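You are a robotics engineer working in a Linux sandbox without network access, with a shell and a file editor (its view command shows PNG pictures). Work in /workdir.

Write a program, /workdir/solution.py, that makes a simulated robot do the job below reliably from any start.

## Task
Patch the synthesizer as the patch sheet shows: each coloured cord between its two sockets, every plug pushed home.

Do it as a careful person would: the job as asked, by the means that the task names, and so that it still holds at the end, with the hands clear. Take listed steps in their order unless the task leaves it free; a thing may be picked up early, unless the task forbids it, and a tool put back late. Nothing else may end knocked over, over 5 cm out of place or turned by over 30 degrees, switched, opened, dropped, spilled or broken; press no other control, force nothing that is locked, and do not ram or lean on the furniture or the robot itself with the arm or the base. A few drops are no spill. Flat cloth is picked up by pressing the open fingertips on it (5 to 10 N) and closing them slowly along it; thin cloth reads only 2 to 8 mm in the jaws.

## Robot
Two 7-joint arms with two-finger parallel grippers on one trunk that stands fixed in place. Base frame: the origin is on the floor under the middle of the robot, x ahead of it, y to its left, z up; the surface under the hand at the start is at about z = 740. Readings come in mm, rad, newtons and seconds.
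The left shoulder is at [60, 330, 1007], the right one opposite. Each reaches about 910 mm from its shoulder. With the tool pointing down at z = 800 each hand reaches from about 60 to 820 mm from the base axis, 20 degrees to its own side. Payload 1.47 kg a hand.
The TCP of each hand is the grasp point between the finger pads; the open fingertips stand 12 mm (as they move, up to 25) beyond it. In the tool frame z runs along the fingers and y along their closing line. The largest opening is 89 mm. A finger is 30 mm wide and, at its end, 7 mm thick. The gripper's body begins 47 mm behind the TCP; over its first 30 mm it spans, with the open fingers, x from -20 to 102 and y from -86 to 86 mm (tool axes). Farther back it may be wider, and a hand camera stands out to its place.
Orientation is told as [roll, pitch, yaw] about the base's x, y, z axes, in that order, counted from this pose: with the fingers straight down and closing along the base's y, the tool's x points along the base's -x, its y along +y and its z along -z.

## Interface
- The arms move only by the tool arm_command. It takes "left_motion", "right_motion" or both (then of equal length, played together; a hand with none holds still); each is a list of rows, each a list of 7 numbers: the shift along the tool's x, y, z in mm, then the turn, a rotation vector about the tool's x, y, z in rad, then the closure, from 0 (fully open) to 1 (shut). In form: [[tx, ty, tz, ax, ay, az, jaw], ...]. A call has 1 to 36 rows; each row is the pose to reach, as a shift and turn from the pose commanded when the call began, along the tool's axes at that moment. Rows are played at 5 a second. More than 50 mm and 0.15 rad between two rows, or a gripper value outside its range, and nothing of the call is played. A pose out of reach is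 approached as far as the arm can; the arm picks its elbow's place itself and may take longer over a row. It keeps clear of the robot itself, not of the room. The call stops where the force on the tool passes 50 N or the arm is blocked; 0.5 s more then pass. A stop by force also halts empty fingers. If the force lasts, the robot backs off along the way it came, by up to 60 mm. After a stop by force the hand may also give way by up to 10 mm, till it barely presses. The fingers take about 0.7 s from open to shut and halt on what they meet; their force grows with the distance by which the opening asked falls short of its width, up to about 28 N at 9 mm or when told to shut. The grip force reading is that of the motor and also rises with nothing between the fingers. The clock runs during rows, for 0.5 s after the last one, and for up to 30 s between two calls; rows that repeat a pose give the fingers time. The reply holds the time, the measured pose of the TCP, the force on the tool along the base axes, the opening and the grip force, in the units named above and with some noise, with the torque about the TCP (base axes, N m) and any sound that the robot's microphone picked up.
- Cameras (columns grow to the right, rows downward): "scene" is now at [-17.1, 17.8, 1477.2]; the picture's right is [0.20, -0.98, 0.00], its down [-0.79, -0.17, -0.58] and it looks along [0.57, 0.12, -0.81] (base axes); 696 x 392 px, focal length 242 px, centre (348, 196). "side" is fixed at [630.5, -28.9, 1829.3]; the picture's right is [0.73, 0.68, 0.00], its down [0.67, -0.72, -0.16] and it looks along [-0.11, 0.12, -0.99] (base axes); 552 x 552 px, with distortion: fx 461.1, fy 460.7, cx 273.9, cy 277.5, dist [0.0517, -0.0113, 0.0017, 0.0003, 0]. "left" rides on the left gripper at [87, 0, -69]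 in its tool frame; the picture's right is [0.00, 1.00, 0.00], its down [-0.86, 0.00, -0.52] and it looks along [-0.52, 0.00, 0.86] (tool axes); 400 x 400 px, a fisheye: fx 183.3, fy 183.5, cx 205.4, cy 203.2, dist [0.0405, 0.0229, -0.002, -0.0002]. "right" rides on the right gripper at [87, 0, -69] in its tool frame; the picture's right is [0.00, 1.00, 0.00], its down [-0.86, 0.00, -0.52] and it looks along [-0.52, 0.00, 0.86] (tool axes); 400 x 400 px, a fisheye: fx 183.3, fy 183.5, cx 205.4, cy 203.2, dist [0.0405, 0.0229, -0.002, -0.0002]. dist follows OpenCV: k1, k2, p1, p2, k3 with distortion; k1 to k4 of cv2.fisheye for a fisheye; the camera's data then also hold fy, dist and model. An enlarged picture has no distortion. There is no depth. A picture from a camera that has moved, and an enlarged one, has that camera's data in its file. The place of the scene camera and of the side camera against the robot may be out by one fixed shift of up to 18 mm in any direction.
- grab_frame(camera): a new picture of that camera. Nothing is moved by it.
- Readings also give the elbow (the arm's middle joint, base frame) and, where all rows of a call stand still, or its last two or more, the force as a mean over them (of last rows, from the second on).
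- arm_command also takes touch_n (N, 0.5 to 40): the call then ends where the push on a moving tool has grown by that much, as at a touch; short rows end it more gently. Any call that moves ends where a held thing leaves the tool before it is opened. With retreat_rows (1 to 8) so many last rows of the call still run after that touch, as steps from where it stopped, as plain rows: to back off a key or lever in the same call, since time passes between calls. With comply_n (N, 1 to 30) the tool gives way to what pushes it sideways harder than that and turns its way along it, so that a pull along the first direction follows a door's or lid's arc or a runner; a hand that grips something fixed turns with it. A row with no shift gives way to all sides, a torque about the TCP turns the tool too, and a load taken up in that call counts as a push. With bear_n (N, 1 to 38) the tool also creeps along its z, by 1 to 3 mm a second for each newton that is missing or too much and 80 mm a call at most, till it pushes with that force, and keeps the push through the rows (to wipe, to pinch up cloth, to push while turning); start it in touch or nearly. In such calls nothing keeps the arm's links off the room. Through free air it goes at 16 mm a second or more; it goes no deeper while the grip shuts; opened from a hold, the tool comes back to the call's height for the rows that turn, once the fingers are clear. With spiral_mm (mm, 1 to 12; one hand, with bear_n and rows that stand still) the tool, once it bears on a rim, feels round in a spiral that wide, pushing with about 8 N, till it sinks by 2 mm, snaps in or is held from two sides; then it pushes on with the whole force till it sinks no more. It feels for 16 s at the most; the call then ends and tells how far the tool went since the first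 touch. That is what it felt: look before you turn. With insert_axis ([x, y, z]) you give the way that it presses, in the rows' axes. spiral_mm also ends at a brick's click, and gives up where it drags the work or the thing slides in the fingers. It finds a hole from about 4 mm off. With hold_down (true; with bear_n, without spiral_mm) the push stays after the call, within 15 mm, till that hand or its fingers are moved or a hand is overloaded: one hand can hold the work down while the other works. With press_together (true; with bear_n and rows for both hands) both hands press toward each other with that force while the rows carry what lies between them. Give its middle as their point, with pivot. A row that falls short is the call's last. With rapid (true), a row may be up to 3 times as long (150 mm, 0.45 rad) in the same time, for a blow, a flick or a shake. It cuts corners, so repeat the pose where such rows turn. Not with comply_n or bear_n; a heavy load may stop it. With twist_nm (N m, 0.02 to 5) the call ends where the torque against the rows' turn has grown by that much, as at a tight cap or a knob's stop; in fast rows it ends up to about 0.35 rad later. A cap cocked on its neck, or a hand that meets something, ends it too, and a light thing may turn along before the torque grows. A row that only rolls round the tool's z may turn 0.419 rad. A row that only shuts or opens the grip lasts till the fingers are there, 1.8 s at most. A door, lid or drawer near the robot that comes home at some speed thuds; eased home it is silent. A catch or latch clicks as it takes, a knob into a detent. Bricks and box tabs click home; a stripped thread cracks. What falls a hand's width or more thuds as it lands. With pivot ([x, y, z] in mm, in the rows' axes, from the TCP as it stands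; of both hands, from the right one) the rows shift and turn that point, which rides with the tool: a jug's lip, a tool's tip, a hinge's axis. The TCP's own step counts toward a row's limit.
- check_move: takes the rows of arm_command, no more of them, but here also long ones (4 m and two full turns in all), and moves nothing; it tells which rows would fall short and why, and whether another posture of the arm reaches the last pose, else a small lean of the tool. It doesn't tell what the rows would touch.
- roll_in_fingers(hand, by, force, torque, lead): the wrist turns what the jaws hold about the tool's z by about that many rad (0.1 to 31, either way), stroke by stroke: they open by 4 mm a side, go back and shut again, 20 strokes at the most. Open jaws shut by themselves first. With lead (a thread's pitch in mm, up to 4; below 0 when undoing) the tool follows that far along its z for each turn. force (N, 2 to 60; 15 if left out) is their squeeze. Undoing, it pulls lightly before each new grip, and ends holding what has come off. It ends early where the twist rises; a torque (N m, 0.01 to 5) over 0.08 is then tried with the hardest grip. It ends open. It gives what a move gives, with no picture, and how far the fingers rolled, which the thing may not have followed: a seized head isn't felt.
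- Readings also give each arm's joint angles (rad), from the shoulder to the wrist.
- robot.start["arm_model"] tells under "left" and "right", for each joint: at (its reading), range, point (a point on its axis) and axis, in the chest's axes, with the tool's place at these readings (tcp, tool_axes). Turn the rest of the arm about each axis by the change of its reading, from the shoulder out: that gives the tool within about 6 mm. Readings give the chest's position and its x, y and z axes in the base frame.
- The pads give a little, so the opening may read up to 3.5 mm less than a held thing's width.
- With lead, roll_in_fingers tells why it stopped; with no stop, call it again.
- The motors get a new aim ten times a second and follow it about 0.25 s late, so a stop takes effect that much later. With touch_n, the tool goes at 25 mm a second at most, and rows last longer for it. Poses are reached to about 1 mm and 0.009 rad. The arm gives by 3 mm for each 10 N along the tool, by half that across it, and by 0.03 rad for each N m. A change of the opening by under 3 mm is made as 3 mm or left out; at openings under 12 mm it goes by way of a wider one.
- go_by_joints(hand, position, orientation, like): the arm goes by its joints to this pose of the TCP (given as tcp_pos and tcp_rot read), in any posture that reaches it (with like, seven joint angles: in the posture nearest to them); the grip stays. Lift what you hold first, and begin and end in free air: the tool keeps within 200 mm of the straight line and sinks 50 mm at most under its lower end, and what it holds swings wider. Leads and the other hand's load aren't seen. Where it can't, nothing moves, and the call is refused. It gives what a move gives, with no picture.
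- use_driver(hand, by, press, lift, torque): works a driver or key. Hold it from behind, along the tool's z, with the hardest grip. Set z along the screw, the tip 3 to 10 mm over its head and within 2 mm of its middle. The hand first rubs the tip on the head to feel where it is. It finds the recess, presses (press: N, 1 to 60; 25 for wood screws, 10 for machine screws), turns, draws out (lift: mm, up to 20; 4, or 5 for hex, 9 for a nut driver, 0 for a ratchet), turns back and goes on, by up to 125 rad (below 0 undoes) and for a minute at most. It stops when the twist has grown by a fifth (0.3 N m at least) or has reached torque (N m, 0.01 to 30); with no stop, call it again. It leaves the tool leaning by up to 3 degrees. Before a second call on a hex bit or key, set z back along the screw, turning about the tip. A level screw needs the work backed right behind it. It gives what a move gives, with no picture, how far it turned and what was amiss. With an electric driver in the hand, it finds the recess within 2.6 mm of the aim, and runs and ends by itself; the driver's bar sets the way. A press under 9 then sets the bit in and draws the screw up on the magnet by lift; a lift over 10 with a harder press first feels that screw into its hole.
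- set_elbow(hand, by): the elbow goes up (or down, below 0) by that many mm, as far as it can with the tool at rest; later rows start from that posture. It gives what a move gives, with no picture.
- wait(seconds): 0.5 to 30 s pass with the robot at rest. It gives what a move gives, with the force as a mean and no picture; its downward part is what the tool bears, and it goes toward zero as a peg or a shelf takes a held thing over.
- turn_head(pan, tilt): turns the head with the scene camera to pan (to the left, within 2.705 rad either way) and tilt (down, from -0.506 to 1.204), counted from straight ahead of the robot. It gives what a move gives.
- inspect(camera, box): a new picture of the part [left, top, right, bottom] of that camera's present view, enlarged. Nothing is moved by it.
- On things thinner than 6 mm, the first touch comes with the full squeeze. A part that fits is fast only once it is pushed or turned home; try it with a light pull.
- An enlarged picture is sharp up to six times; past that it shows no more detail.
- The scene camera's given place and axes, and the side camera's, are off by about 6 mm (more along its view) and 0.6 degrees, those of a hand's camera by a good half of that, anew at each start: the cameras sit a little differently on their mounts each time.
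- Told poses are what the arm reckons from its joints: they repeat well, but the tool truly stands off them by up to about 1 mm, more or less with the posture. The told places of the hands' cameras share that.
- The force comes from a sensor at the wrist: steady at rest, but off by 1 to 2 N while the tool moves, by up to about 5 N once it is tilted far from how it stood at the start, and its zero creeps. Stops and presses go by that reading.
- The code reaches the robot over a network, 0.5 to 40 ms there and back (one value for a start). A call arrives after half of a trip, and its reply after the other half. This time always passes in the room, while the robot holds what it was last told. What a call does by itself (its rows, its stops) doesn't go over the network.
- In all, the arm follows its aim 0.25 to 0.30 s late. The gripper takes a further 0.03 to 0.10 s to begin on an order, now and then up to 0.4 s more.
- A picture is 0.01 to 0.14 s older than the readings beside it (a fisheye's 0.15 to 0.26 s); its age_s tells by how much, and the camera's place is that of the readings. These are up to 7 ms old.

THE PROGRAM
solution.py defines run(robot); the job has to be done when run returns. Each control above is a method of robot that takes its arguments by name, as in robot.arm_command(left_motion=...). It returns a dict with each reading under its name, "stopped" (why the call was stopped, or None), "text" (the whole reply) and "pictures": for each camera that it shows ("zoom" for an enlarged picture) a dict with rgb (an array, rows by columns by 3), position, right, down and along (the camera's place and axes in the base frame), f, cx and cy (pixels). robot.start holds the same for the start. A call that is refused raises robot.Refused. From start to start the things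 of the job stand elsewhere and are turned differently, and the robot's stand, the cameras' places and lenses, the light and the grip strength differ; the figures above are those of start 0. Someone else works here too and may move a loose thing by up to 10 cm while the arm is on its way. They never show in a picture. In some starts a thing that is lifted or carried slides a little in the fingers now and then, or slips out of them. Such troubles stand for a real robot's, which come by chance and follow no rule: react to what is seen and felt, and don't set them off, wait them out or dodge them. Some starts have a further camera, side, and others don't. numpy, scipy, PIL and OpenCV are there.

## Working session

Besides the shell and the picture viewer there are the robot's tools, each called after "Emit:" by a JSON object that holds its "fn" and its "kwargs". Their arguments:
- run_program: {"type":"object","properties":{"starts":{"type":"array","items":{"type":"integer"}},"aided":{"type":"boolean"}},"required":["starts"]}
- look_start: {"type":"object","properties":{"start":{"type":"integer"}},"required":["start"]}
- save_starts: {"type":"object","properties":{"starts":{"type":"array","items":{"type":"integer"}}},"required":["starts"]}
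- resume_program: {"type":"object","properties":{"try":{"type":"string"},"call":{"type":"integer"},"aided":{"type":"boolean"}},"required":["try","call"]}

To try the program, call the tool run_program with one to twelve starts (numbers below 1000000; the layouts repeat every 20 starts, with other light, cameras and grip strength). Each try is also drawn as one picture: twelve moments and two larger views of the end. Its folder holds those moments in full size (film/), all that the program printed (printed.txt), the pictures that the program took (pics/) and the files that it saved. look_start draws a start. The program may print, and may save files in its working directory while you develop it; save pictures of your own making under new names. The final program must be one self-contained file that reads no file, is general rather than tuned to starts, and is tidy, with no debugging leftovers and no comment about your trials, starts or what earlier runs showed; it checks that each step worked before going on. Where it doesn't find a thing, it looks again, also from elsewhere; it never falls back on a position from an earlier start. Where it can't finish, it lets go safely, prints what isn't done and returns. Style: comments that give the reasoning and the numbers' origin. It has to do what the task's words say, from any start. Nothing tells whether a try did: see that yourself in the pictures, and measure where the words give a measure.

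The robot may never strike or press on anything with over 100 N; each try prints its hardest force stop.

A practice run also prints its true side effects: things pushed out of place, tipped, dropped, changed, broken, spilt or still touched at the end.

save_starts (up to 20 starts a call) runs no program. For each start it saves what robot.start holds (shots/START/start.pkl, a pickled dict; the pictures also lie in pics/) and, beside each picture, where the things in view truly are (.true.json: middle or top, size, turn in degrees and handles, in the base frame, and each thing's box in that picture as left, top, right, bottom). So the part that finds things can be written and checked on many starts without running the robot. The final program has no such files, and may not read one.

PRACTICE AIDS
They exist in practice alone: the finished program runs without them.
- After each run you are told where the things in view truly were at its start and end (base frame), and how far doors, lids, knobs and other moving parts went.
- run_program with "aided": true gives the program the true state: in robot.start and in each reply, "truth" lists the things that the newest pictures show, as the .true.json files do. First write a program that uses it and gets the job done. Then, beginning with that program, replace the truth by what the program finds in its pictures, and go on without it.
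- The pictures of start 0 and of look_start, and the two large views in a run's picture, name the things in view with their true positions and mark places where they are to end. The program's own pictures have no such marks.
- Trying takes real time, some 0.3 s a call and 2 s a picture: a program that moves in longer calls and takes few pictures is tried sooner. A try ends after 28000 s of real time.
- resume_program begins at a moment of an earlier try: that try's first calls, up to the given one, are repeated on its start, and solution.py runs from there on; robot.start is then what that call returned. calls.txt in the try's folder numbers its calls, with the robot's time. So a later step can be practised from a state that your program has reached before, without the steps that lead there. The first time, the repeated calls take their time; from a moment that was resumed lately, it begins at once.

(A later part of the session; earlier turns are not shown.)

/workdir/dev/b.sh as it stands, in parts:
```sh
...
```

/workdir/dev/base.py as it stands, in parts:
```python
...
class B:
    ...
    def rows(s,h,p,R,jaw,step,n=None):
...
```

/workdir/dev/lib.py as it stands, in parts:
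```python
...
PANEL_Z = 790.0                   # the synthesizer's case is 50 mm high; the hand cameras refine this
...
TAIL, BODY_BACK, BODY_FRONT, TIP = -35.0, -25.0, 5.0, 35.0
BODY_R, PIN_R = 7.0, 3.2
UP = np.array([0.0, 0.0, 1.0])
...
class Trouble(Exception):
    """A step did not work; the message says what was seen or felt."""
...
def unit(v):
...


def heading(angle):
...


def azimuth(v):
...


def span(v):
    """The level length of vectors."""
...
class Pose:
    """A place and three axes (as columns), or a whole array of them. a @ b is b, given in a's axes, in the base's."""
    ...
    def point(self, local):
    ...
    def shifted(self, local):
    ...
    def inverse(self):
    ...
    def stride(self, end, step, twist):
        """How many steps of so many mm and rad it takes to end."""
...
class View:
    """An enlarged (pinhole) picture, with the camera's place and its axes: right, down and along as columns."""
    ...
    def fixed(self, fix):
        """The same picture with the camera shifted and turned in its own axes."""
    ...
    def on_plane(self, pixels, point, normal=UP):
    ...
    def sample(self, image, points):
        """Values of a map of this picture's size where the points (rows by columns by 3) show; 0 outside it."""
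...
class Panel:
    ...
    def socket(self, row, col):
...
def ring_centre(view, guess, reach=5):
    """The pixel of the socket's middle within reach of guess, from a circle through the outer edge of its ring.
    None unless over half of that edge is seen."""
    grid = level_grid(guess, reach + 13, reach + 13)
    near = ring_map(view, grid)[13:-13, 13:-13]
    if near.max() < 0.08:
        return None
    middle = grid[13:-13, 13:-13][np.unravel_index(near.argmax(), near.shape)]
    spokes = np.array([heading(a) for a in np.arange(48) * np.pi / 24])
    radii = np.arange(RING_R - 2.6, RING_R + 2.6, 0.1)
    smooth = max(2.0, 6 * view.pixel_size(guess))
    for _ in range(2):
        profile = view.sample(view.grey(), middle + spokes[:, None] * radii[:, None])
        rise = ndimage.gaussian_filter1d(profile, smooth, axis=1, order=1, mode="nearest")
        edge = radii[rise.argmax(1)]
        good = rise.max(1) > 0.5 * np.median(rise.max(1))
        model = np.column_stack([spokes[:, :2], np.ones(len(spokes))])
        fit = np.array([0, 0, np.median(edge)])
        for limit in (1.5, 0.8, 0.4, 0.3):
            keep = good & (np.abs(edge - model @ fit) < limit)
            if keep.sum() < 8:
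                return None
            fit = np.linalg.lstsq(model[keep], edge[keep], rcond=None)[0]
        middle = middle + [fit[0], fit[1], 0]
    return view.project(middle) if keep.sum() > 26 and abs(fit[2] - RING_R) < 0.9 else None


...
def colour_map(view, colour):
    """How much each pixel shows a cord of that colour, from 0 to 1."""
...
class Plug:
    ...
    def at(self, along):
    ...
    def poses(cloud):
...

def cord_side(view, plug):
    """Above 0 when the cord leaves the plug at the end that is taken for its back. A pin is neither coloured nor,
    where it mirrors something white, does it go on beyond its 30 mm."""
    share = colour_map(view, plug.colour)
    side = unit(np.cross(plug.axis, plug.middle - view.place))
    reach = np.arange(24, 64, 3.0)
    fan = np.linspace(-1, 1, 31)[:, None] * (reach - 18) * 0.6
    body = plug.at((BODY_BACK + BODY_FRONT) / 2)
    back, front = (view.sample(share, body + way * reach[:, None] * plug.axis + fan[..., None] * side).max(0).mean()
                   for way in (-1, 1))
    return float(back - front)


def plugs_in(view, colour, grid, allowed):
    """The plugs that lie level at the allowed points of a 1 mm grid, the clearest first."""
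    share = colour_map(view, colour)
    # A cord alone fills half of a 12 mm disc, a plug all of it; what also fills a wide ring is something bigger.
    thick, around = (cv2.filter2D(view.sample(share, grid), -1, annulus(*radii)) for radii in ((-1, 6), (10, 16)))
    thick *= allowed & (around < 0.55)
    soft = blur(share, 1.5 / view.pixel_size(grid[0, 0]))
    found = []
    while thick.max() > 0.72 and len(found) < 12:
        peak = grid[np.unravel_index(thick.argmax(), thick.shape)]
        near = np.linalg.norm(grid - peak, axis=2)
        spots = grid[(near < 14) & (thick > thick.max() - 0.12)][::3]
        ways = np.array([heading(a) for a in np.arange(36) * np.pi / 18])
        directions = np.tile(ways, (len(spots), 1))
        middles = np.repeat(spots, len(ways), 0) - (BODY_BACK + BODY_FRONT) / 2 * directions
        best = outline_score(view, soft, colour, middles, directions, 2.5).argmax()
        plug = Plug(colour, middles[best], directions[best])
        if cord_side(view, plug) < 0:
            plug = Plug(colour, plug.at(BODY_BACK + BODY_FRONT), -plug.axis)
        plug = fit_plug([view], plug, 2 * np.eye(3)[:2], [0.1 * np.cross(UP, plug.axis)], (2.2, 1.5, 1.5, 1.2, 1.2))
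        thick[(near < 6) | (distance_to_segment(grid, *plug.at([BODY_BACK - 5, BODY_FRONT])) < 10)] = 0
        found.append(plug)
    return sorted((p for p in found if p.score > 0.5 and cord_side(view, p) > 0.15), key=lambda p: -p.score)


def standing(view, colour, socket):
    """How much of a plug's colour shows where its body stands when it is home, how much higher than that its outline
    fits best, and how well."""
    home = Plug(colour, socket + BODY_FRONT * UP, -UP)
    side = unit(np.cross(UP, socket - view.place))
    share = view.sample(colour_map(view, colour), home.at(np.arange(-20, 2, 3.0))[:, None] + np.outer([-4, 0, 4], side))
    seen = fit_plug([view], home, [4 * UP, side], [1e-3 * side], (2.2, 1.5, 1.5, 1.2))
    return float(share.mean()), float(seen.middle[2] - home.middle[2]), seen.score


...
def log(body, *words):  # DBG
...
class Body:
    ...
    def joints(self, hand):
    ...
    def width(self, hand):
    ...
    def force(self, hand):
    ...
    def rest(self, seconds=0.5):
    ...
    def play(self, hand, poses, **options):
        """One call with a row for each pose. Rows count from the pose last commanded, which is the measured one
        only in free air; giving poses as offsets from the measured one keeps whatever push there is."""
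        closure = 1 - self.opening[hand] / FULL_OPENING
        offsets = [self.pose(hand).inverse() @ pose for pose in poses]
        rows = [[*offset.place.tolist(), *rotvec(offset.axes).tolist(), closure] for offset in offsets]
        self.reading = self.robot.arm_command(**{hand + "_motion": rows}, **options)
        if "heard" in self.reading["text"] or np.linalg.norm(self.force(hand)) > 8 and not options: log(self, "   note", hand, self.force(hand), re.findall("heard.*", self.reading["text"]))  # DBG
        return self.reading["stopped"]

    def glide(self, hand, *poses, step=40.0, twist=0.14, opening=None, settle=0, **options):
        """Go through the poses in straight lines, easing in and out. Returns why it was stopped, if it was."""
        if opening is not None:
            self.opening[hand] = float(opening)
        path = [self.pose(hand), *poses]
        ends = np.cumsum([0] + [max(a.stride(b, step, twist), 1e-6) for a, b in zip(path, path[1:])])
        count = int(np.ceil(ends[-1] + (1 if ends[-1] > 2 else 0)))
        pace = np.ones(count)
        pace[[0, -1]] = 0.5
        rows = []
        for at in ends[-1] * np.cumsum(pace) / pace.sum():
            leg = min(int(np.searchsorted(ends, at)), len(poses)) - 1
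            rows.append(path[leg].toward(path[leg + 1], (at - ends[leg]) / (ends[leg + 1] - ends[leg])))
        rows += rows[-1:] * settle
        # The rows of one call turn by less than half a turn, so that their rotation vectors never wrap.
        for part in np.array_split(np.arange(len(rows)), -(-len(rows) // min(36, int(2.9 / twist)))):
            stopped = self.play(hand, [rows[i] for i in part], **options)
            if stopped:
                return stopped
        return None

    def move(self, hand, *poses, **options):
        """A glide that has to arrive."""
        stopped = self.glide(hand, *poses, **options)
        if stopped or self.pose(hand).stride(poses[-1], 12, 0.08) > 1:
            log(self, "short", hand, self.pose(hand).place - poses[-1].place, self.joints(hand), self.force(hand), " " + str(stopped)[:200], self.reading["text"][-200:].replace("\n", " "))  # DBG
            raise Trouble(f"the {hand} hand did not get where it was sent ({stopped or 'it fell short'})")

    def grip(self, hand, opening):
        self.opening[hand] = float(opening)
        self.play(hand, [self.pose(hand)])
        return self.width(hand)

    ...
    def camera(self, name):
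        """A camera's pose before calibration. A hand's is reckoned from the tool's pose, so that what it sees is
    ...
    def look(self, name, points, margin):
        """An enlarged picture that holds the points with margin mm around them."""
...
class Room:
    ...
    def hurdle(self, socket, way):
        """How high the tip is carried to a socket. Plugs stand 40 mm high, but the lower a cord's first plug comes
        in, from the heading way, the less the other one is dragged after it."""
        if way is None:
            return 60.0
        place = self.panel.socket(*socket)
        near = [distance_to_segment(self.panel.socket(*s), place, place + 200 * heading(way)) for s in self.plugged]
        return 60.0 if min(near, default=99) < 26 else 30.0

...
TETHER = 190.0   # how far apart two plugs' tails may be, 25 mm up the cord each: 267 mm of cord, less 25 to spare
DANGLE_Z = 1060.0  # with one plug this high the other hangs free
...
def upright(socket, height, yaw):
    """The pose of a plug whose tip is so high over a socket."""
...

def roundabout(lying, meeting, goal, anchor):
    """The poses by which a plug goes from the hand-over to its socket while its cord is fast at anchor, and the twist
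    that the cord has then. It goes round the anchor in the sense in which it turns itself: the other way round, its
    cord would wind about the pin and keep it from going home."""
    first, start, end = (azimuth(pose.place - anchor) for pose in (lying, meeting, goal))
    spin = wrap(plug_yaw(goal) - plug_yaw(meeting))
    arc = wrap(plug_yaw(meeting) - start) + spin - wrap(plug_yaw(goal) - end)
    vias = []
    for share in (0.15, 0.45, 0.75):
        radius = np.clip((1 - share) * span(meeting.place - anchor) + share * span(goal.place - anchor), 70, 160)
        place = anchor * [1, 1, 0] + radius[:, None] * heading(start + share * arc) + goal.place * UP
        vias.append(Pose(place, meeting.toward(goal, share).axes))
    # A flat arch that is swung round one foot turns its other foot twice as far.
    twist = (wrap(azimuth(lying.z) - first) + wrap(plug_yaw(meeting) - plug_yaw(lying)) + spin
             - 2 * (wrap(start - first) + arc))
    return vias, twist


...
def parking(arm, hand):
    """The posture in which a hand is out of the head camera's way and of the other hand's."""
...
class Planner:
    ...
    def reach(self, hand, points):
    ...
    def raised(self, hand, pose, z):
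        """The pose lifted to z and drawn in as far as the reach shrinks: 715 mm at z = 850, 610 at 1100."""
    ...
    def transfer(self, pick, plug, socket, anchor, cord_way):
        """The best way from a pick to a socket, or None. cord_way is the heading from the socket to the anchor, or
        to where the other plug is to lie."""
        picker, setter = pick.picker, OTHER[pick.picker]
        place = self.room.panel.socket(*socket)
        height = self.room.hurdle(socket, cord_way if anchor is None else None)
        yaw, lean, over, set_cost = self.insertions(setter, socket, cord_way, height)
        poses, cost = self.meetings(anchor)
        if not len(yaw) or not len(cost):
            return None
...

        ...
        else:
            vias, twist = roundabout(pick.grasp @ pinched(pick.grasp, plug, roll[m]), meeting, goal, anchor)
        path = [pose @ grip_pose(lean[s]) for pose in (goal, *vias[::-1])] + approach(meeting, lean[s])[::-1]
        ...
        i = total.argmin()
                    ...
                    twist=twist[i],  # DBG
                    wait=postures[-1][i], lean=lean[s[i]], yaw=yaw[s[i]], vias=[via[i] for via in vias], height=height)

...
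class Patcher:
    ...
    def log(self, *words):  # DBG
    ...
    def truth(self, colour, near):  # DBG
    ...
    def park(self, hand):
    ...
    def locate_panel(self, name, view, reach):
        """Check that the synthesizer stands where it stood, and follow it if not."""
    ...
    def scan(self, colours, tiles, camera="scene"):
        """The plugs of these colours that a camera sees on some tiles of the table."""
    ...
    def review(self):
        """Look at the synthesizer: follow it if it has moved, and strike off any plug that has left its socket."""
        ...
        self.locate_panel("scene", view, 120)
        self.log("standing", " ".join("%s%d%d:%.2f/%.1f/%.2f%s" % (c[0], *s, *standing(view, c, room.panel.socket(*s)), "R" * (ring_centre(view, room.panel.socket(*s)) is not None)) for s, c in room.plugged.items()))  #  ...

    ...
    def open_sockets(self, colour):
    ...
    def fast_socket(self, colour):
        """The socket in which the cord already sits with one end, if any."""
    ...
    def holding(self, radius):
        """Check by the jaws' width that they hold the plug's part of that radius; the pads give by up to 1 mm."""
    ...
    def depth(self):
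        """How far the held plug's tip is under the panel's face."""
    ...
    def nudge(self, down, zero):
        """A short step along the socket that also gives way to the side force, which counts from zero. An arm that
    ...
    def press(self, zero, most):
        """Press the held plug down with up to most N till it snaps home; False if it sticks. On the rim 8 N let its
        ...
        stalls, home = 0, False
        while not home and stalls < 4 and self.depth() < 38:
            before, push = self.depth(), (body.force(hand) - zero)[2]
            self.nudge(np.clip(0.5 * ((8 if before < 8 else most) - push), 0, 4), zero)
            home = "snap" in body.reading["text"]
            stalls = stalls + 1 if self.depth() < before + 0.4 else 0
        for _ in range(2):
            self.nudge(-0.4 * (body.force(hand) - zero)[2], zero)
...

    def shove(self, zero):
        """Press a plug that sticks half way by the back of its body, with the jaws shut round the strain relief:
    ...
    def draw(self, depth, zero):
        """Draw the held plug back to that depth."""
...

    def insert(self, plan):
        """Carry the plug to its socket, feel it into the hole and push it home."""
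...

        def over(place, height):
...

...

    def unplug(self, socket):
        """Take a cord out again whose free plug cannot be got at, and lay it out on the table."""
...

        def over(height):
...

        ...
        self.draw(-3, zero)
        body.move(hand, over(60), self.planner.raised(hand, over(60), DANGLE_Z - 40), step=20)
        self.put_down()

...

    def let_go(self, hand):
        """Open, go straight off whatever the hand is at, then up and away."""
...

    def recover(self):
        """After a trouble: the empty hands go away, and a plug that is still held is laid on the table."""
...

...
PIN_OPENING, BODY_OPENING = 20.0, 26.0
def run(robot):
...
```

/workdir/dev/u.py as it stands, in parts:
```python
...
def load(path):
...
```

```bash
cd /workdir && cp -r src dev/src_024 && cp dev/lib.py dev/lib_old.py && python3 - <<'E'
def sub(p, old, new, n=1):
    s=open(p).read(); assert s.count(old)>=1, old; open(p,'w').write(s.replace(old,new))
def between(p, a, b, new):
    s=open(p).read(); i=s.index(a); j=s.index(b,i); open(p,'w').write(s[:i]+new+s[j:])

between('src/30_plugs.py','def cord_side(','def plugs_in(','''def cord_side(view, plug):
    """From -1 to 1: how surely the cord leaves the plug at the end that is taken for its back. The strain relief has
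    the cord's colour and the pin has not; a pin may mirror something white, but nothing goes on from it."""
    along, aside = np.mgrid[-70:71, -40:41]
    side = unit(np.cross(plug.axis, plug.middle - view.place))
    share = view.sample(colour_map(view, plug.colour),
                        plug.at(along + (BODY_BACK + BODY_FRONT) / 2) + aside[..., None] * side)
    parts = ndimage.label((share > 0.4) & ((np.abs(along) > 17) | (np.abs(aside) > 10)))[0]

    def cord_at(out):
        stub = (np.abs(out - 21) < 4) & (np.abs(aside) < 3)
        joined = np.isin(parts, parts[stub & (parts > 0)]) & ((out > 50) | (np.abs(aside) > 6))
        return (share[stub].mean() + min(joined.sum() / 80, 1)) / 2

    return float(cord_at(-along) - cord_at(along))


''')

B='src/55_body.py'
sub(B,'''        self.reading = self.robot.arm_command(**{hand + "_motion": rows}, **options)
''','''        try:
            self.reading = self.robot.arm_command(**{hand + "_motion": rows}, **options)
        except self.robot.Refused as refusal:
            raise Trouble(f"the {hand} hand's move was refused ({refusal})") from refusal
''')
sub(B,"step=40.0, twist=0.14","step=40.0, twist=0.12")
sub(B,'''            if stopped:
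                return stopped
        return None
''','''            if stopped or self.pose(hand).stride(rows[part[-1]], 12, 0.08) > 1:
                self.log_stop(hand, stopped, rows[part[-1]], options)  # DBG
                return stopped or "it fell short"
        return None
    def log_stop(self, hand, stopped, goal, options):  # DBG
        if not stopped or options.get("touch_n", 0) != 3: log(self, "stop", hand, options.get("touch_n"), self.pose(hand).place, self.pose(hand).place - goal.place, self.force(hand), " " + str(stopped)[11:80], *([] if stopped else [self.joints(hand)]))  # DBG
''')
between(B,'        if stopped or self.pose(hand).stride(poses[-1]','    def grip(','''        if stopped:
            raise Trouble(f"the {hand} hand did not get where it was sent ({stopped[:70]})")

''')

R='src/58_room.py'
P='src/60_plan.py'
sub(P,'def roundabout(lying, meeting, goal, anchor):','''def dome(radius, top):
    """How high a plug's tip is carried at that distance from its cord's fast end: as high as the cord allows, for
    finished loops stand up to 110 mm over the panel, and a pin that drags one along pinches it."""
    return np.clip(np.sqrt(np.maximum((TETHER - 10) ** 2 - radius ** 2, 0)) - 30, 60, top)


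def roundabout(lying, meeting, goal, anchor, top):''')
sub(P,'''        place = anchor * [1, 1, 0] + radius[:, None] * heading(start + share * arc) + goal.place * UP
''','''        place = anchor + radius[:, None] * heading(start + share * arc)
        place[:, 2] = PANEL_Z + TIP + dome(radius, top)
''')
sub(P,'''        height = self.room.hurdle(socket, cord_way if anchor is None else None)
''','''        top = np.interp(self.reach(setter, place), (665, 690), (120, 60))  # the reach shrinks with the height
        height = self.room.hurdle(socket, cord_way) if anchor is None else dome(span(place - anchor), top)
''')
sub(P,"roll[m]), meeting, goal, anchor)","roll[m]), meeting, goal, anchor, top)")
sub(P,"vias=[via[i] for via in vias], height=height)","vias=[via[i] for via in vias], height=height,\n                    top=top if anchor is None else height)")
sub(R,'''        """How high the tip is carried to a socket. Plugs stand 40 mm high, but the lower a cord's first plug comes
        in, from the heading way, the less the other one is dragged after it."""
        if way is None:
            return 60.0
''','''        """How high the tip of a cord's first plug is carried to a socket. Plugs stand 40 mm high, but the lower it
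        comes in, from the heading way, the less the other one is dragged after it."""
''')

T='src/70_task.py'
sub(T,'''        self.log("standing",''','''        for socket, colour in list(room.plugged.items()):
            if vacant(view, colour, room.panel.socket(*socket)):
                print(f"A {colour} plug has left its socket.")
                self.log("LEFT", colour, socket)  # DBG
                del room.plugged[socket]
        self.log("standing",''')
sub('src/30_plugs.py','def standing(view','''def vacant(view, colour, socket):
    """Whether a socket has lost its plug. Crossing cords hide 0.7 of a plug at the most. A white plug cannot be told
    from the panel, but it hides the socket's ring."""
    if colour == "white":
        return ring_centre(view, socket) is not None
    side = unit(np.cross(UP, socket - view.place))
    body = socket + np.outer(np.arange(4, 26, 3), UP)[:, None] + np.outer([-4, 0, 4], side)
    return view.sample(colour_map(view, colour), body).mean() < 0.15


def standing(view''')
sub(T,'''            self.nudge(np.clip(0.5 * ((8 if before < 8 else most) - push), 0, 4), zero)
            home = "snap" in body.reading["text"]
            stalls = stalls + 1 if self.depth() < before + 0.4 else 0
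''','''            lack = (8 if before < 8 else most) - push
            self.nudge(np.clip(0.6 * lack, 0, 4), zero)
            home = "snap" in body.reading["text"]
            stalls = stalls + (1 if lack < 4 else 0.3) if self.depth() < before + 0.4 else 0
''')
sub(T,"while not home and stalls < 4 and","while not home and stalls < 3.5 and")
sub(T,'''        for _ in range(2):
            self.nudge(-0.4 * (body.force(hand) - zero)[2], zero)
''','''        for _ in range(4):
            push = (body.force(hand) - zero)[2]
            if push > 5:
                self.nudge(-min(0.5 * push, 7), zero)
''')
between(T,'    def insert(self','    def unplug(self','''    def over(self, place, height, yaw):
        """The tool's pose that holds the plug's tip so high over a place."""
        return upright(place, height, yaw) @ self.load[2].inverse()

    def sight(self, plan, aside):
        """Come down to the plan's socket, by way of a place beside it, and tell where the camera sees it."""
        body, room, (hand, colour, _) = self.body, self.room, self.load
        self.holding(BODY_R)
        self.locate_panel(hand, body.look(hand, room.panel.socket(*plan.socket), 90), 120)
        place = room.panel.socket(*plan.socket)
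        body.move(hand, self.over(place + aside, -self.depth(), plan.yaw), self.over(place + aside, 14, plan.yaw),
                  self.over(place, 14, plan.yaw), step=15, settle=2)
        view = body.look(hand, [place, place + 50 * UP], 16)
        ring = ring_centre(view, place, 7)
        self.log("ring", ring if ring is None else (view.on_plane(ring, place) - place) @ body.pose(hand).axes)  # DBG
        return place if ring is None else view.on_plane(ring, place)

    def seat(self, place, yaw):
        """Feel the held plug into the socket at place and push it home. If that fails it is drawn out again."""
        body, hand = self.body, self.load[0]
        clear = 7
        # The jaws centre the plug along y, so most of the error that is left lies along x.
        for x, y in ((0, 0), (-3.5, 0), (3.5, 0), (0, 3), (0, -3), (-7, 0), (7, 0)):
            aim = place + x * heading(yaw) + y * heading(yaw + np.pi / 2)
            body.move(hand, self.over(aim, clear, yaw), step=6, settle=2)
            if not x and not y: self.log("aligned", body.force(hand), self.truth(self.load[1], (body.pose(hand) @ self.load[2]).place))  # DBG
            zero = body.force(hand)
            stopped = body.glide(hand, self.over(aim, -10, yaw), step=2, touch_n=3)
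            self.log("feel", x, y, stopped, self.depth(), body.force(hand))  # DBG
            if self.press(zero, 22) or (self.depth() > 12 and self.shove(zero)):
                self.log("in", self.depth(), body.force(hand), self.truth(self.load[1], place + 5 * UP))  # DBG
                return True
            stuck = self.depth()
            # A tip that stops short of 12 mm may in truth stand on the panel, the plug having slid in the jaws.
            clear = 3 - (stuck if stuck <= 12 else 0)
            self.draw(-clear, zero)
            if stuck > 12:
                break
        return False

    def insert(self, plan):
        """Carry the plug to its socket and push it home. What keeps a plug out is a cord that lies against its pin:
        the plug is lifted clear of that, and comes down again from one side after the other."""
        body, room, (hand, colour, held) = self.body, self.room, self.load
        place = room.panel.socket(*plan.socket)
        vias = [via @ held.inverse() for via in plan.vias]
        if not self.fast_socket(colour):
            body.move(hand, vias[0], step=30)
        if body.glide(hand, *vias, self.over(place, plan.height, plan.yaw), step=15, touch_n=7):
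            body.look("scene", body.pose(hand).place, 150)  # DBG
            self.rise(hand, self.over(place, 60, plan.yaw))
        body.rest()
        self.log("hover", body.width(hand), body.force(hand), body.joints(hand))  # DBG
        for x, y in ((0, 0), (0, 0), (14, 0), (-14, 0), (0, 14), (0, -14)):
            place = self.sight(plan, x * heading(plan.yaw) + y * heading(plan.yaw + np.pi / 2))
            if self.seat(place, plan.yaw):
                room.plugged[plan.socket], self.holds[plan.socket] = colour, plan
                self.let_go(hand)
                return
            self.log("AGAIN")  # DBG
            self.rise(hand, self.over(place, plan.top, plan.yaw))
            body.rest()
        body.glide(hand, *vias[::-1], step=15, touch_n=7)
        raise Trouble(f"the {colour} plug did not go home")

''')
sub(T,'''        body.move(hand, over(60), self.planner.raised(hand, over(60), DANGLE_Z - 40), step=20)
''','''        self.rise(hand, over(60), self.planner.raised(hand, over(60), DANGLE_Z))
''')
between(T,'    def let_go(self','    def recover(self','''    def rise(self, hand, *path):
        """Take a hand along a path out of the cords. A loop can catch on the ledge behind a finger; 5 N may then pull
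        a plug out and 20 N lift the synthesizer. So the hand stops at 4 N, gives slack, steps aside and goes on."""
        body, start = self.body, self.body.pose(hand)
        zero = body.force(hand)
        for attempt in range(14):
            stopped = body.glide(hand, *path, step=10, touch_n=4 + attempt // 2)
            if not stopped or "fell short" in stopped:
                return
            pose, pull = body.pose(hand), body.force(hand) - zero
            self.log("SNAG", attempt, pose.place, pull, pull @ pose.axes)  # DBG
            body.look("scene", pose.place - 30 * UP, 130)  # DBG
            body.look(hand, pose.point([0, 0, -10]), 100)  # DBG
            # A plug's own cord leaves the hand on the side away from the camera, so that side is left first.
            way = heading(azimuth(pose.x) + np.pi * (attempt % 2) + 0.8 * (attempt // 2))
            slack = pose + min(25.0, max(0.0, pose.place[2] - min(start.place[2], 870))) * -UP
            body.glide(hand, slack, step=10)
            body.glide(hand, slack + (45 + 5 * attempt) * way, step=10, touch_n=4)
            path = [Pose(body.pose(hand).place * [1, 1, 0] + path[-1].place * UP, path[-1].axes)]
            if self.load and self.load[0] == hand:
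                path.append(Pose(path[0].place * UP + start.place * [1, 1, 0], path[0].axes))
        raise Trouble(f"the {hand} hand is caught in a cord")

    def let_go(self, hand):
        """Open, go straight off whatever the hand is at, then up and away."""
        body = self.body
        if self.load and self.load[0] == hand:
            self.load = None
        if body.opening[hand] < PIN_OPENING:
            body.grip(hand, BODY_OPENING)
        if np.abs(body.joints(hand) - parking(body.arms[hand], hand)).max() > 0.3:
            clear = body.pose(hand).shifted(-60 * UP)
            self.rise(hand, clear, self.planner.raised(hand, clear, max(990.0, clear.place[2])))
            self.park(hand)

''')
E
sed -n 1,40p dev/u.py | cut -c1-220
```

```text
import json, cv2, numpy as np
def load(path):
    p=json.load(open(path[:-4]+'.json'))
    for k in ('position','right','down','along','dist'):
        if k in p: p[k]=np.array(p[k],float)
    p['rgb']=cv2.imread(path)[:,:,::-1].copy()
    return p
def ray(p,uv):
    uv=np.atleast_2d(np.array(uv,float))
    x=(uv[:,0]-p['cx'])/p['f']; y=(uv[:,1]-p['cy'])/p.get('fy',p['f'])
    if p.get('model')=='fisheye':
        td=np.hypot(x,y); t=td.copy(); k=p['dist']
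        for _ in range(10): t=td/(1+k[0]*t**2+k[1]*t**4+k[2]*t**6+k[3]*t**8)
        s=np.sin(t)/np.maximum(td,1e-9); d=np.c_[x*s,y*s,np.cos(t)]
    else: d=np.c_[x,y,np.ones(len(x))]
    d=d@np.array([p['right'],p['down'],p['along']]); return d/np.linalg.norm(d,axis=1)[:,None]
def onz(p,uv,z):
    d=ray(p,uv); return p['position']+d*((z-p['position'][2])/d[:,2])[:,None]
def tri(obs):
    A=np.zeros((3,3));b=np.zeros(3)
    for p,uv in obs:
        d=ray(p,uv)[0];M=np.eye(3)-np.outer(d,d);A+=M;b+=M@p['position']
    return np.linalg.solve(A,b)
import glob
def survey(s): return f'/workdir/runs/009_start{s}/pics/' if s<12 else f'/workdir/runs/010_start{s}/pics/'
def truth(s):
    T=json.load(open(glob.glob(f'/workdir/shots/{s}/pics/*scene.true.json')[0])); return T['things'] if isinstance(T,dict) else T
def save(name,ims,cols,sc=1):
    ims=[cv2.resize(np.clip(i,0,255).astype('u1'),None,fx=sc,fy=sc,interpolation=cv2.INTER_AREA if sc<1 else cv2.INTER_CUBIC) for i in ims]
    ims=[np.dstack([i]*3) if i.ndim==2 else i for i in ims]
    H=max(i.shape[0] for i in ims);W=max(i.shape[1] for i in ims); rows=(len(ims)+cols-1)//cols
    o=np.zeros((rows*H,cols*W,3),np.uint8)
    for k,i in enumerate(ims): o[k//cols*H:k//cols*H+i.shape[0],k%cols*W:k%cols*W+i.shape[1]]=i
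    cv2.imwrite('/workdir/dev/'+name+'.png',o[:,:,::-1])
np.set_printoptions(precision=2,suppress=True,linewidth=170)
def zooms(d): return sorted(glob.glob(d+'/*zoom.png'))
import pickle
def start(s): return pickle.load(open(f'/workdir/shots/{s}/start.pkl','rb'))
PAN=[(546,10,.02),(577,-39,.16),(563,52,.04),(632,-2,-.14),(560,2,.18),(658,6,.02),(594,-144,.1),(578,71,.18),(599,-72,-.04),(649,-69,-.14),(548,-39,-.1),(655,6,-.28),(610,-56,.04),(472,-12,0),(579,10,-.14),(571,-97,.22)
def told(pic):
```

```bash
cd /workdir && python3 - <<'E'
def sub(p, old, new, n=1):
    s=open(p).read(); assert s.count(old)>=1, old; open(p,'w').write(s.replace(old,new))
T='src/70_task.py'
sub(T,'''            path = [Pose(body.pose(hand).place * [1, 1, 0] + path[-1].place * UP, path[-1].axes)]
            if self.load and self.load[0] == hand:
                path.append(Pose(path[0].place * UP + start.place * [1, 1, 0], path[0].axes))
''','''            path = body.pose(hand) + (path[-1].place - body.pose(hand).place) * UP, path[-1]
''')
sub(T,'''            self.rise(hand, self.over(place, 60, plan.yaw))
''','''            body.move(hand, self.over(place, 60, plan.yaw), step=15, touch_n=7)
''')
sub(T,'''            self.rise(hand, self.over(place, plan.top, plan.yaw))
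''','''            body.glide(hand, self.over(place, plan.top, plan.yaw), step=10, touch_n=4)
''')
E
dev/b.sh d; cat > dev/rescan.py <<'E'
"""rescan.py RUN:t ...: repeat the scan of that step offline with the present code"""
import sys,glob,os,re,numpy as np; sys.path.insert(0,'/workdir/dev')
from u import load
G={'__name__':'sol'}; exec(open('/workdir/dev/lib.py').read()+open('/workdir/dev/dbg.py').read(),G); globals().update({k:v for k,v in G.items() if not k.startswith('__')})
G['log']=lambda *a:None
def state(run,t):
    L=[l for l in open(f'/workdir/runs/{run}/log.txt')]; i=[i for i,l in enumerate(L) if '---- call' in l and float(l.split()[0])<=t+0.5][-1]
    t=float(L[i].split()[0]); n=int(L[i].split()[-1])
    p=G['_Unpickler'](open(f'/workdir/runs/{run}/state_{n}.pkl','rb')).load(); p.body.reading={'t':t}
    calls=[l.split() for l in open(f'/workdir/runs/{run}/calls.txt')]; ns=[int(c[0]) for c in calls if c[3]=='inspect']
    fs=sorted(glob.glob(f'/workdir/runs/{run}/pics/*zoom.png'),key=lambda f:int(os.path.basename(f).split('_')[0]))
    fs=[f for f,k in zip(fs,ns) if k>n]; it=iter(fs); cam=p.body.camera('scene')
    p.body.look=lambda *a:View(load(next(it)),cam.place,cam.axes).fixed(p.body.fix['scene'])
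    return p,next((l for l in L[i:] if ' scan' in l),'')
if __name__=='__main__':
  for a in sys.argv[1:]:
    r,t=a.split(':'); run=r if 'start' in r else run.split('start')[0]+'start'+r
    p,old=state(run,float(t)); p.review(); room=p.room
    colours=[c for c in p.patch if p.open_sockets(c) and p.failures[c]<7]; begun=next((c for c in colours if p.fast_socket(c)),None)
    if begun: x,y,_=room.panel.socket(*p.fast_socket(begun)); colours=[begun]; tiles=[(x-90,y,200,280)]
    else: x,y,_=room.panel.middle; tiles=[(x+dx,y+dy,170,250) for dx in (-170,130) for dy in (-460,0,460) if dx<0 or dy]
    try: new=p.scan(colours,tiles)
    except Exception as e: print(a,'ERR',e); continue
    old=[(m[0],*map(float,m[1:])) for m in re.findall(r'(\w)\((-?\d+),(-?\d+),(-?\d+)\|([\d.]+)',old)]
    new=[(q.colour[0],*q.middle[:2].round().tolist(),round(np.degrees(azimuth(q.axis))),round(q.score,2)) for q in new]
    same=lambda a,b:a[0]==b[0] and np.hypot(a[1]-b[1],a[2]-b[2])<6
    print(a,len(old),len(new),'lost',[o for o in old if not any(same(o,n) for n in new)],'new',[n for n in new if not any(same(o,n) for o in old)],flush=True)
E
cd dev; (python3 rescan.py 024_start8:40 9:40 10:40 11:40 12:40 13:40 15:1199 15:1374 15:1420 15:1510 8:1585 > o1.txt &  python3 rescan.py 024_start14:40 15:40 16:40 17:40 18:40 19:40 14:1350 9:1460 12:1240 11:2150 11:1980 > o2.txt; wait); cat o1.txt o2.txt
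```

```text
024_start8:40 14 14 lost [] new []
9:40 13 13 lost [] new []
10:40 12 12 lost [] new []
11:40 13 14 lost [] new [('w', 637.0, -191.0, -170, 0.95)]
12:40 13 13 lost [] new []
13:40 13 13 lost [] new []
15:1199 0 1 lost [] new [('w', 442.0, -11.0, 103, 1.0)]
15:1374 4 4 lost [('w', 554.0, 557.0, -89.0, 0.57)] new [('w', 491.0, 200.0, 5, 0.99)]
15:1420 4 4 lost [('w', 555.0, 557.0, -91.0, 0.51)] new [('w', 353.0, 113.0, -28, 0.99)]
15:1510 3 3 lost [('w', 554.0, 558.0, -92.0, 0.58)] new [('w', 353.0, 114.0, -28, 1.0)]
8:1585 2 2 lost [('w', 295.0, 8.0, -175.0, 0.72)] new [('w', 315.0, 10.0, 6, 0.81)]
024_start14:40 14 14 lost [] new []
15:40 14 14 lost [] new []
16:40 12 12 lost [] new []
17:40 13 13 lost [] new []
18:40 13 14 lost [] new [('w', 619.0, -241.0, 175, 0.93)]
19:40 14 14 lost [] new []
14:1350 1 2 lost [] new [('w', 519.0, 259.0, 95, 1.0)]
9:1460 1 1 lost [] new []
12:1240 1 1 lost [] new []
A purple plug has left its socket.
11:2150 8 0 lost [('w', 362.0, -92.0, 87.0, 1.0), ('w', 423.0, -367.0, -59.0, 0.98), ('r', 407.0, 110.0, -31.0, 0.96), ('y', 569.0, 19.0, -119.0, 0.85), ('b', 348.0, 412.0, -15.0, 0.82), ('r', 365.0, 116.0, 62.0, 0.57), ('y', 498.0, 77.0, 177.0, 0.53), ('b', 299.0, 421.0, 166.0, 0.51)] new []
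A purple plug has left its socket.
11:1980 8 0 lost [('w', 362.0, -92.0, 87.0, 1.0), ('w', 423.0, -367.0, -59.0, 0.98), ('r', 423.0, 130.0, -96.0, 0.91), ('r', 373.0, 15.0, -160.0, 0.84), ('b', 348.0, 412.0, -14.0, 0.82), ('y', 532.0, 9.0, -141.0, 0.79), ('y', 506.0, 124.0, 58.0, 0.54), ('b', 298.0, 421.0, 166.0, 0.51)] new []
```

```bash
cd /workdir
dev/b.sh d
```

```text
(no output)
```

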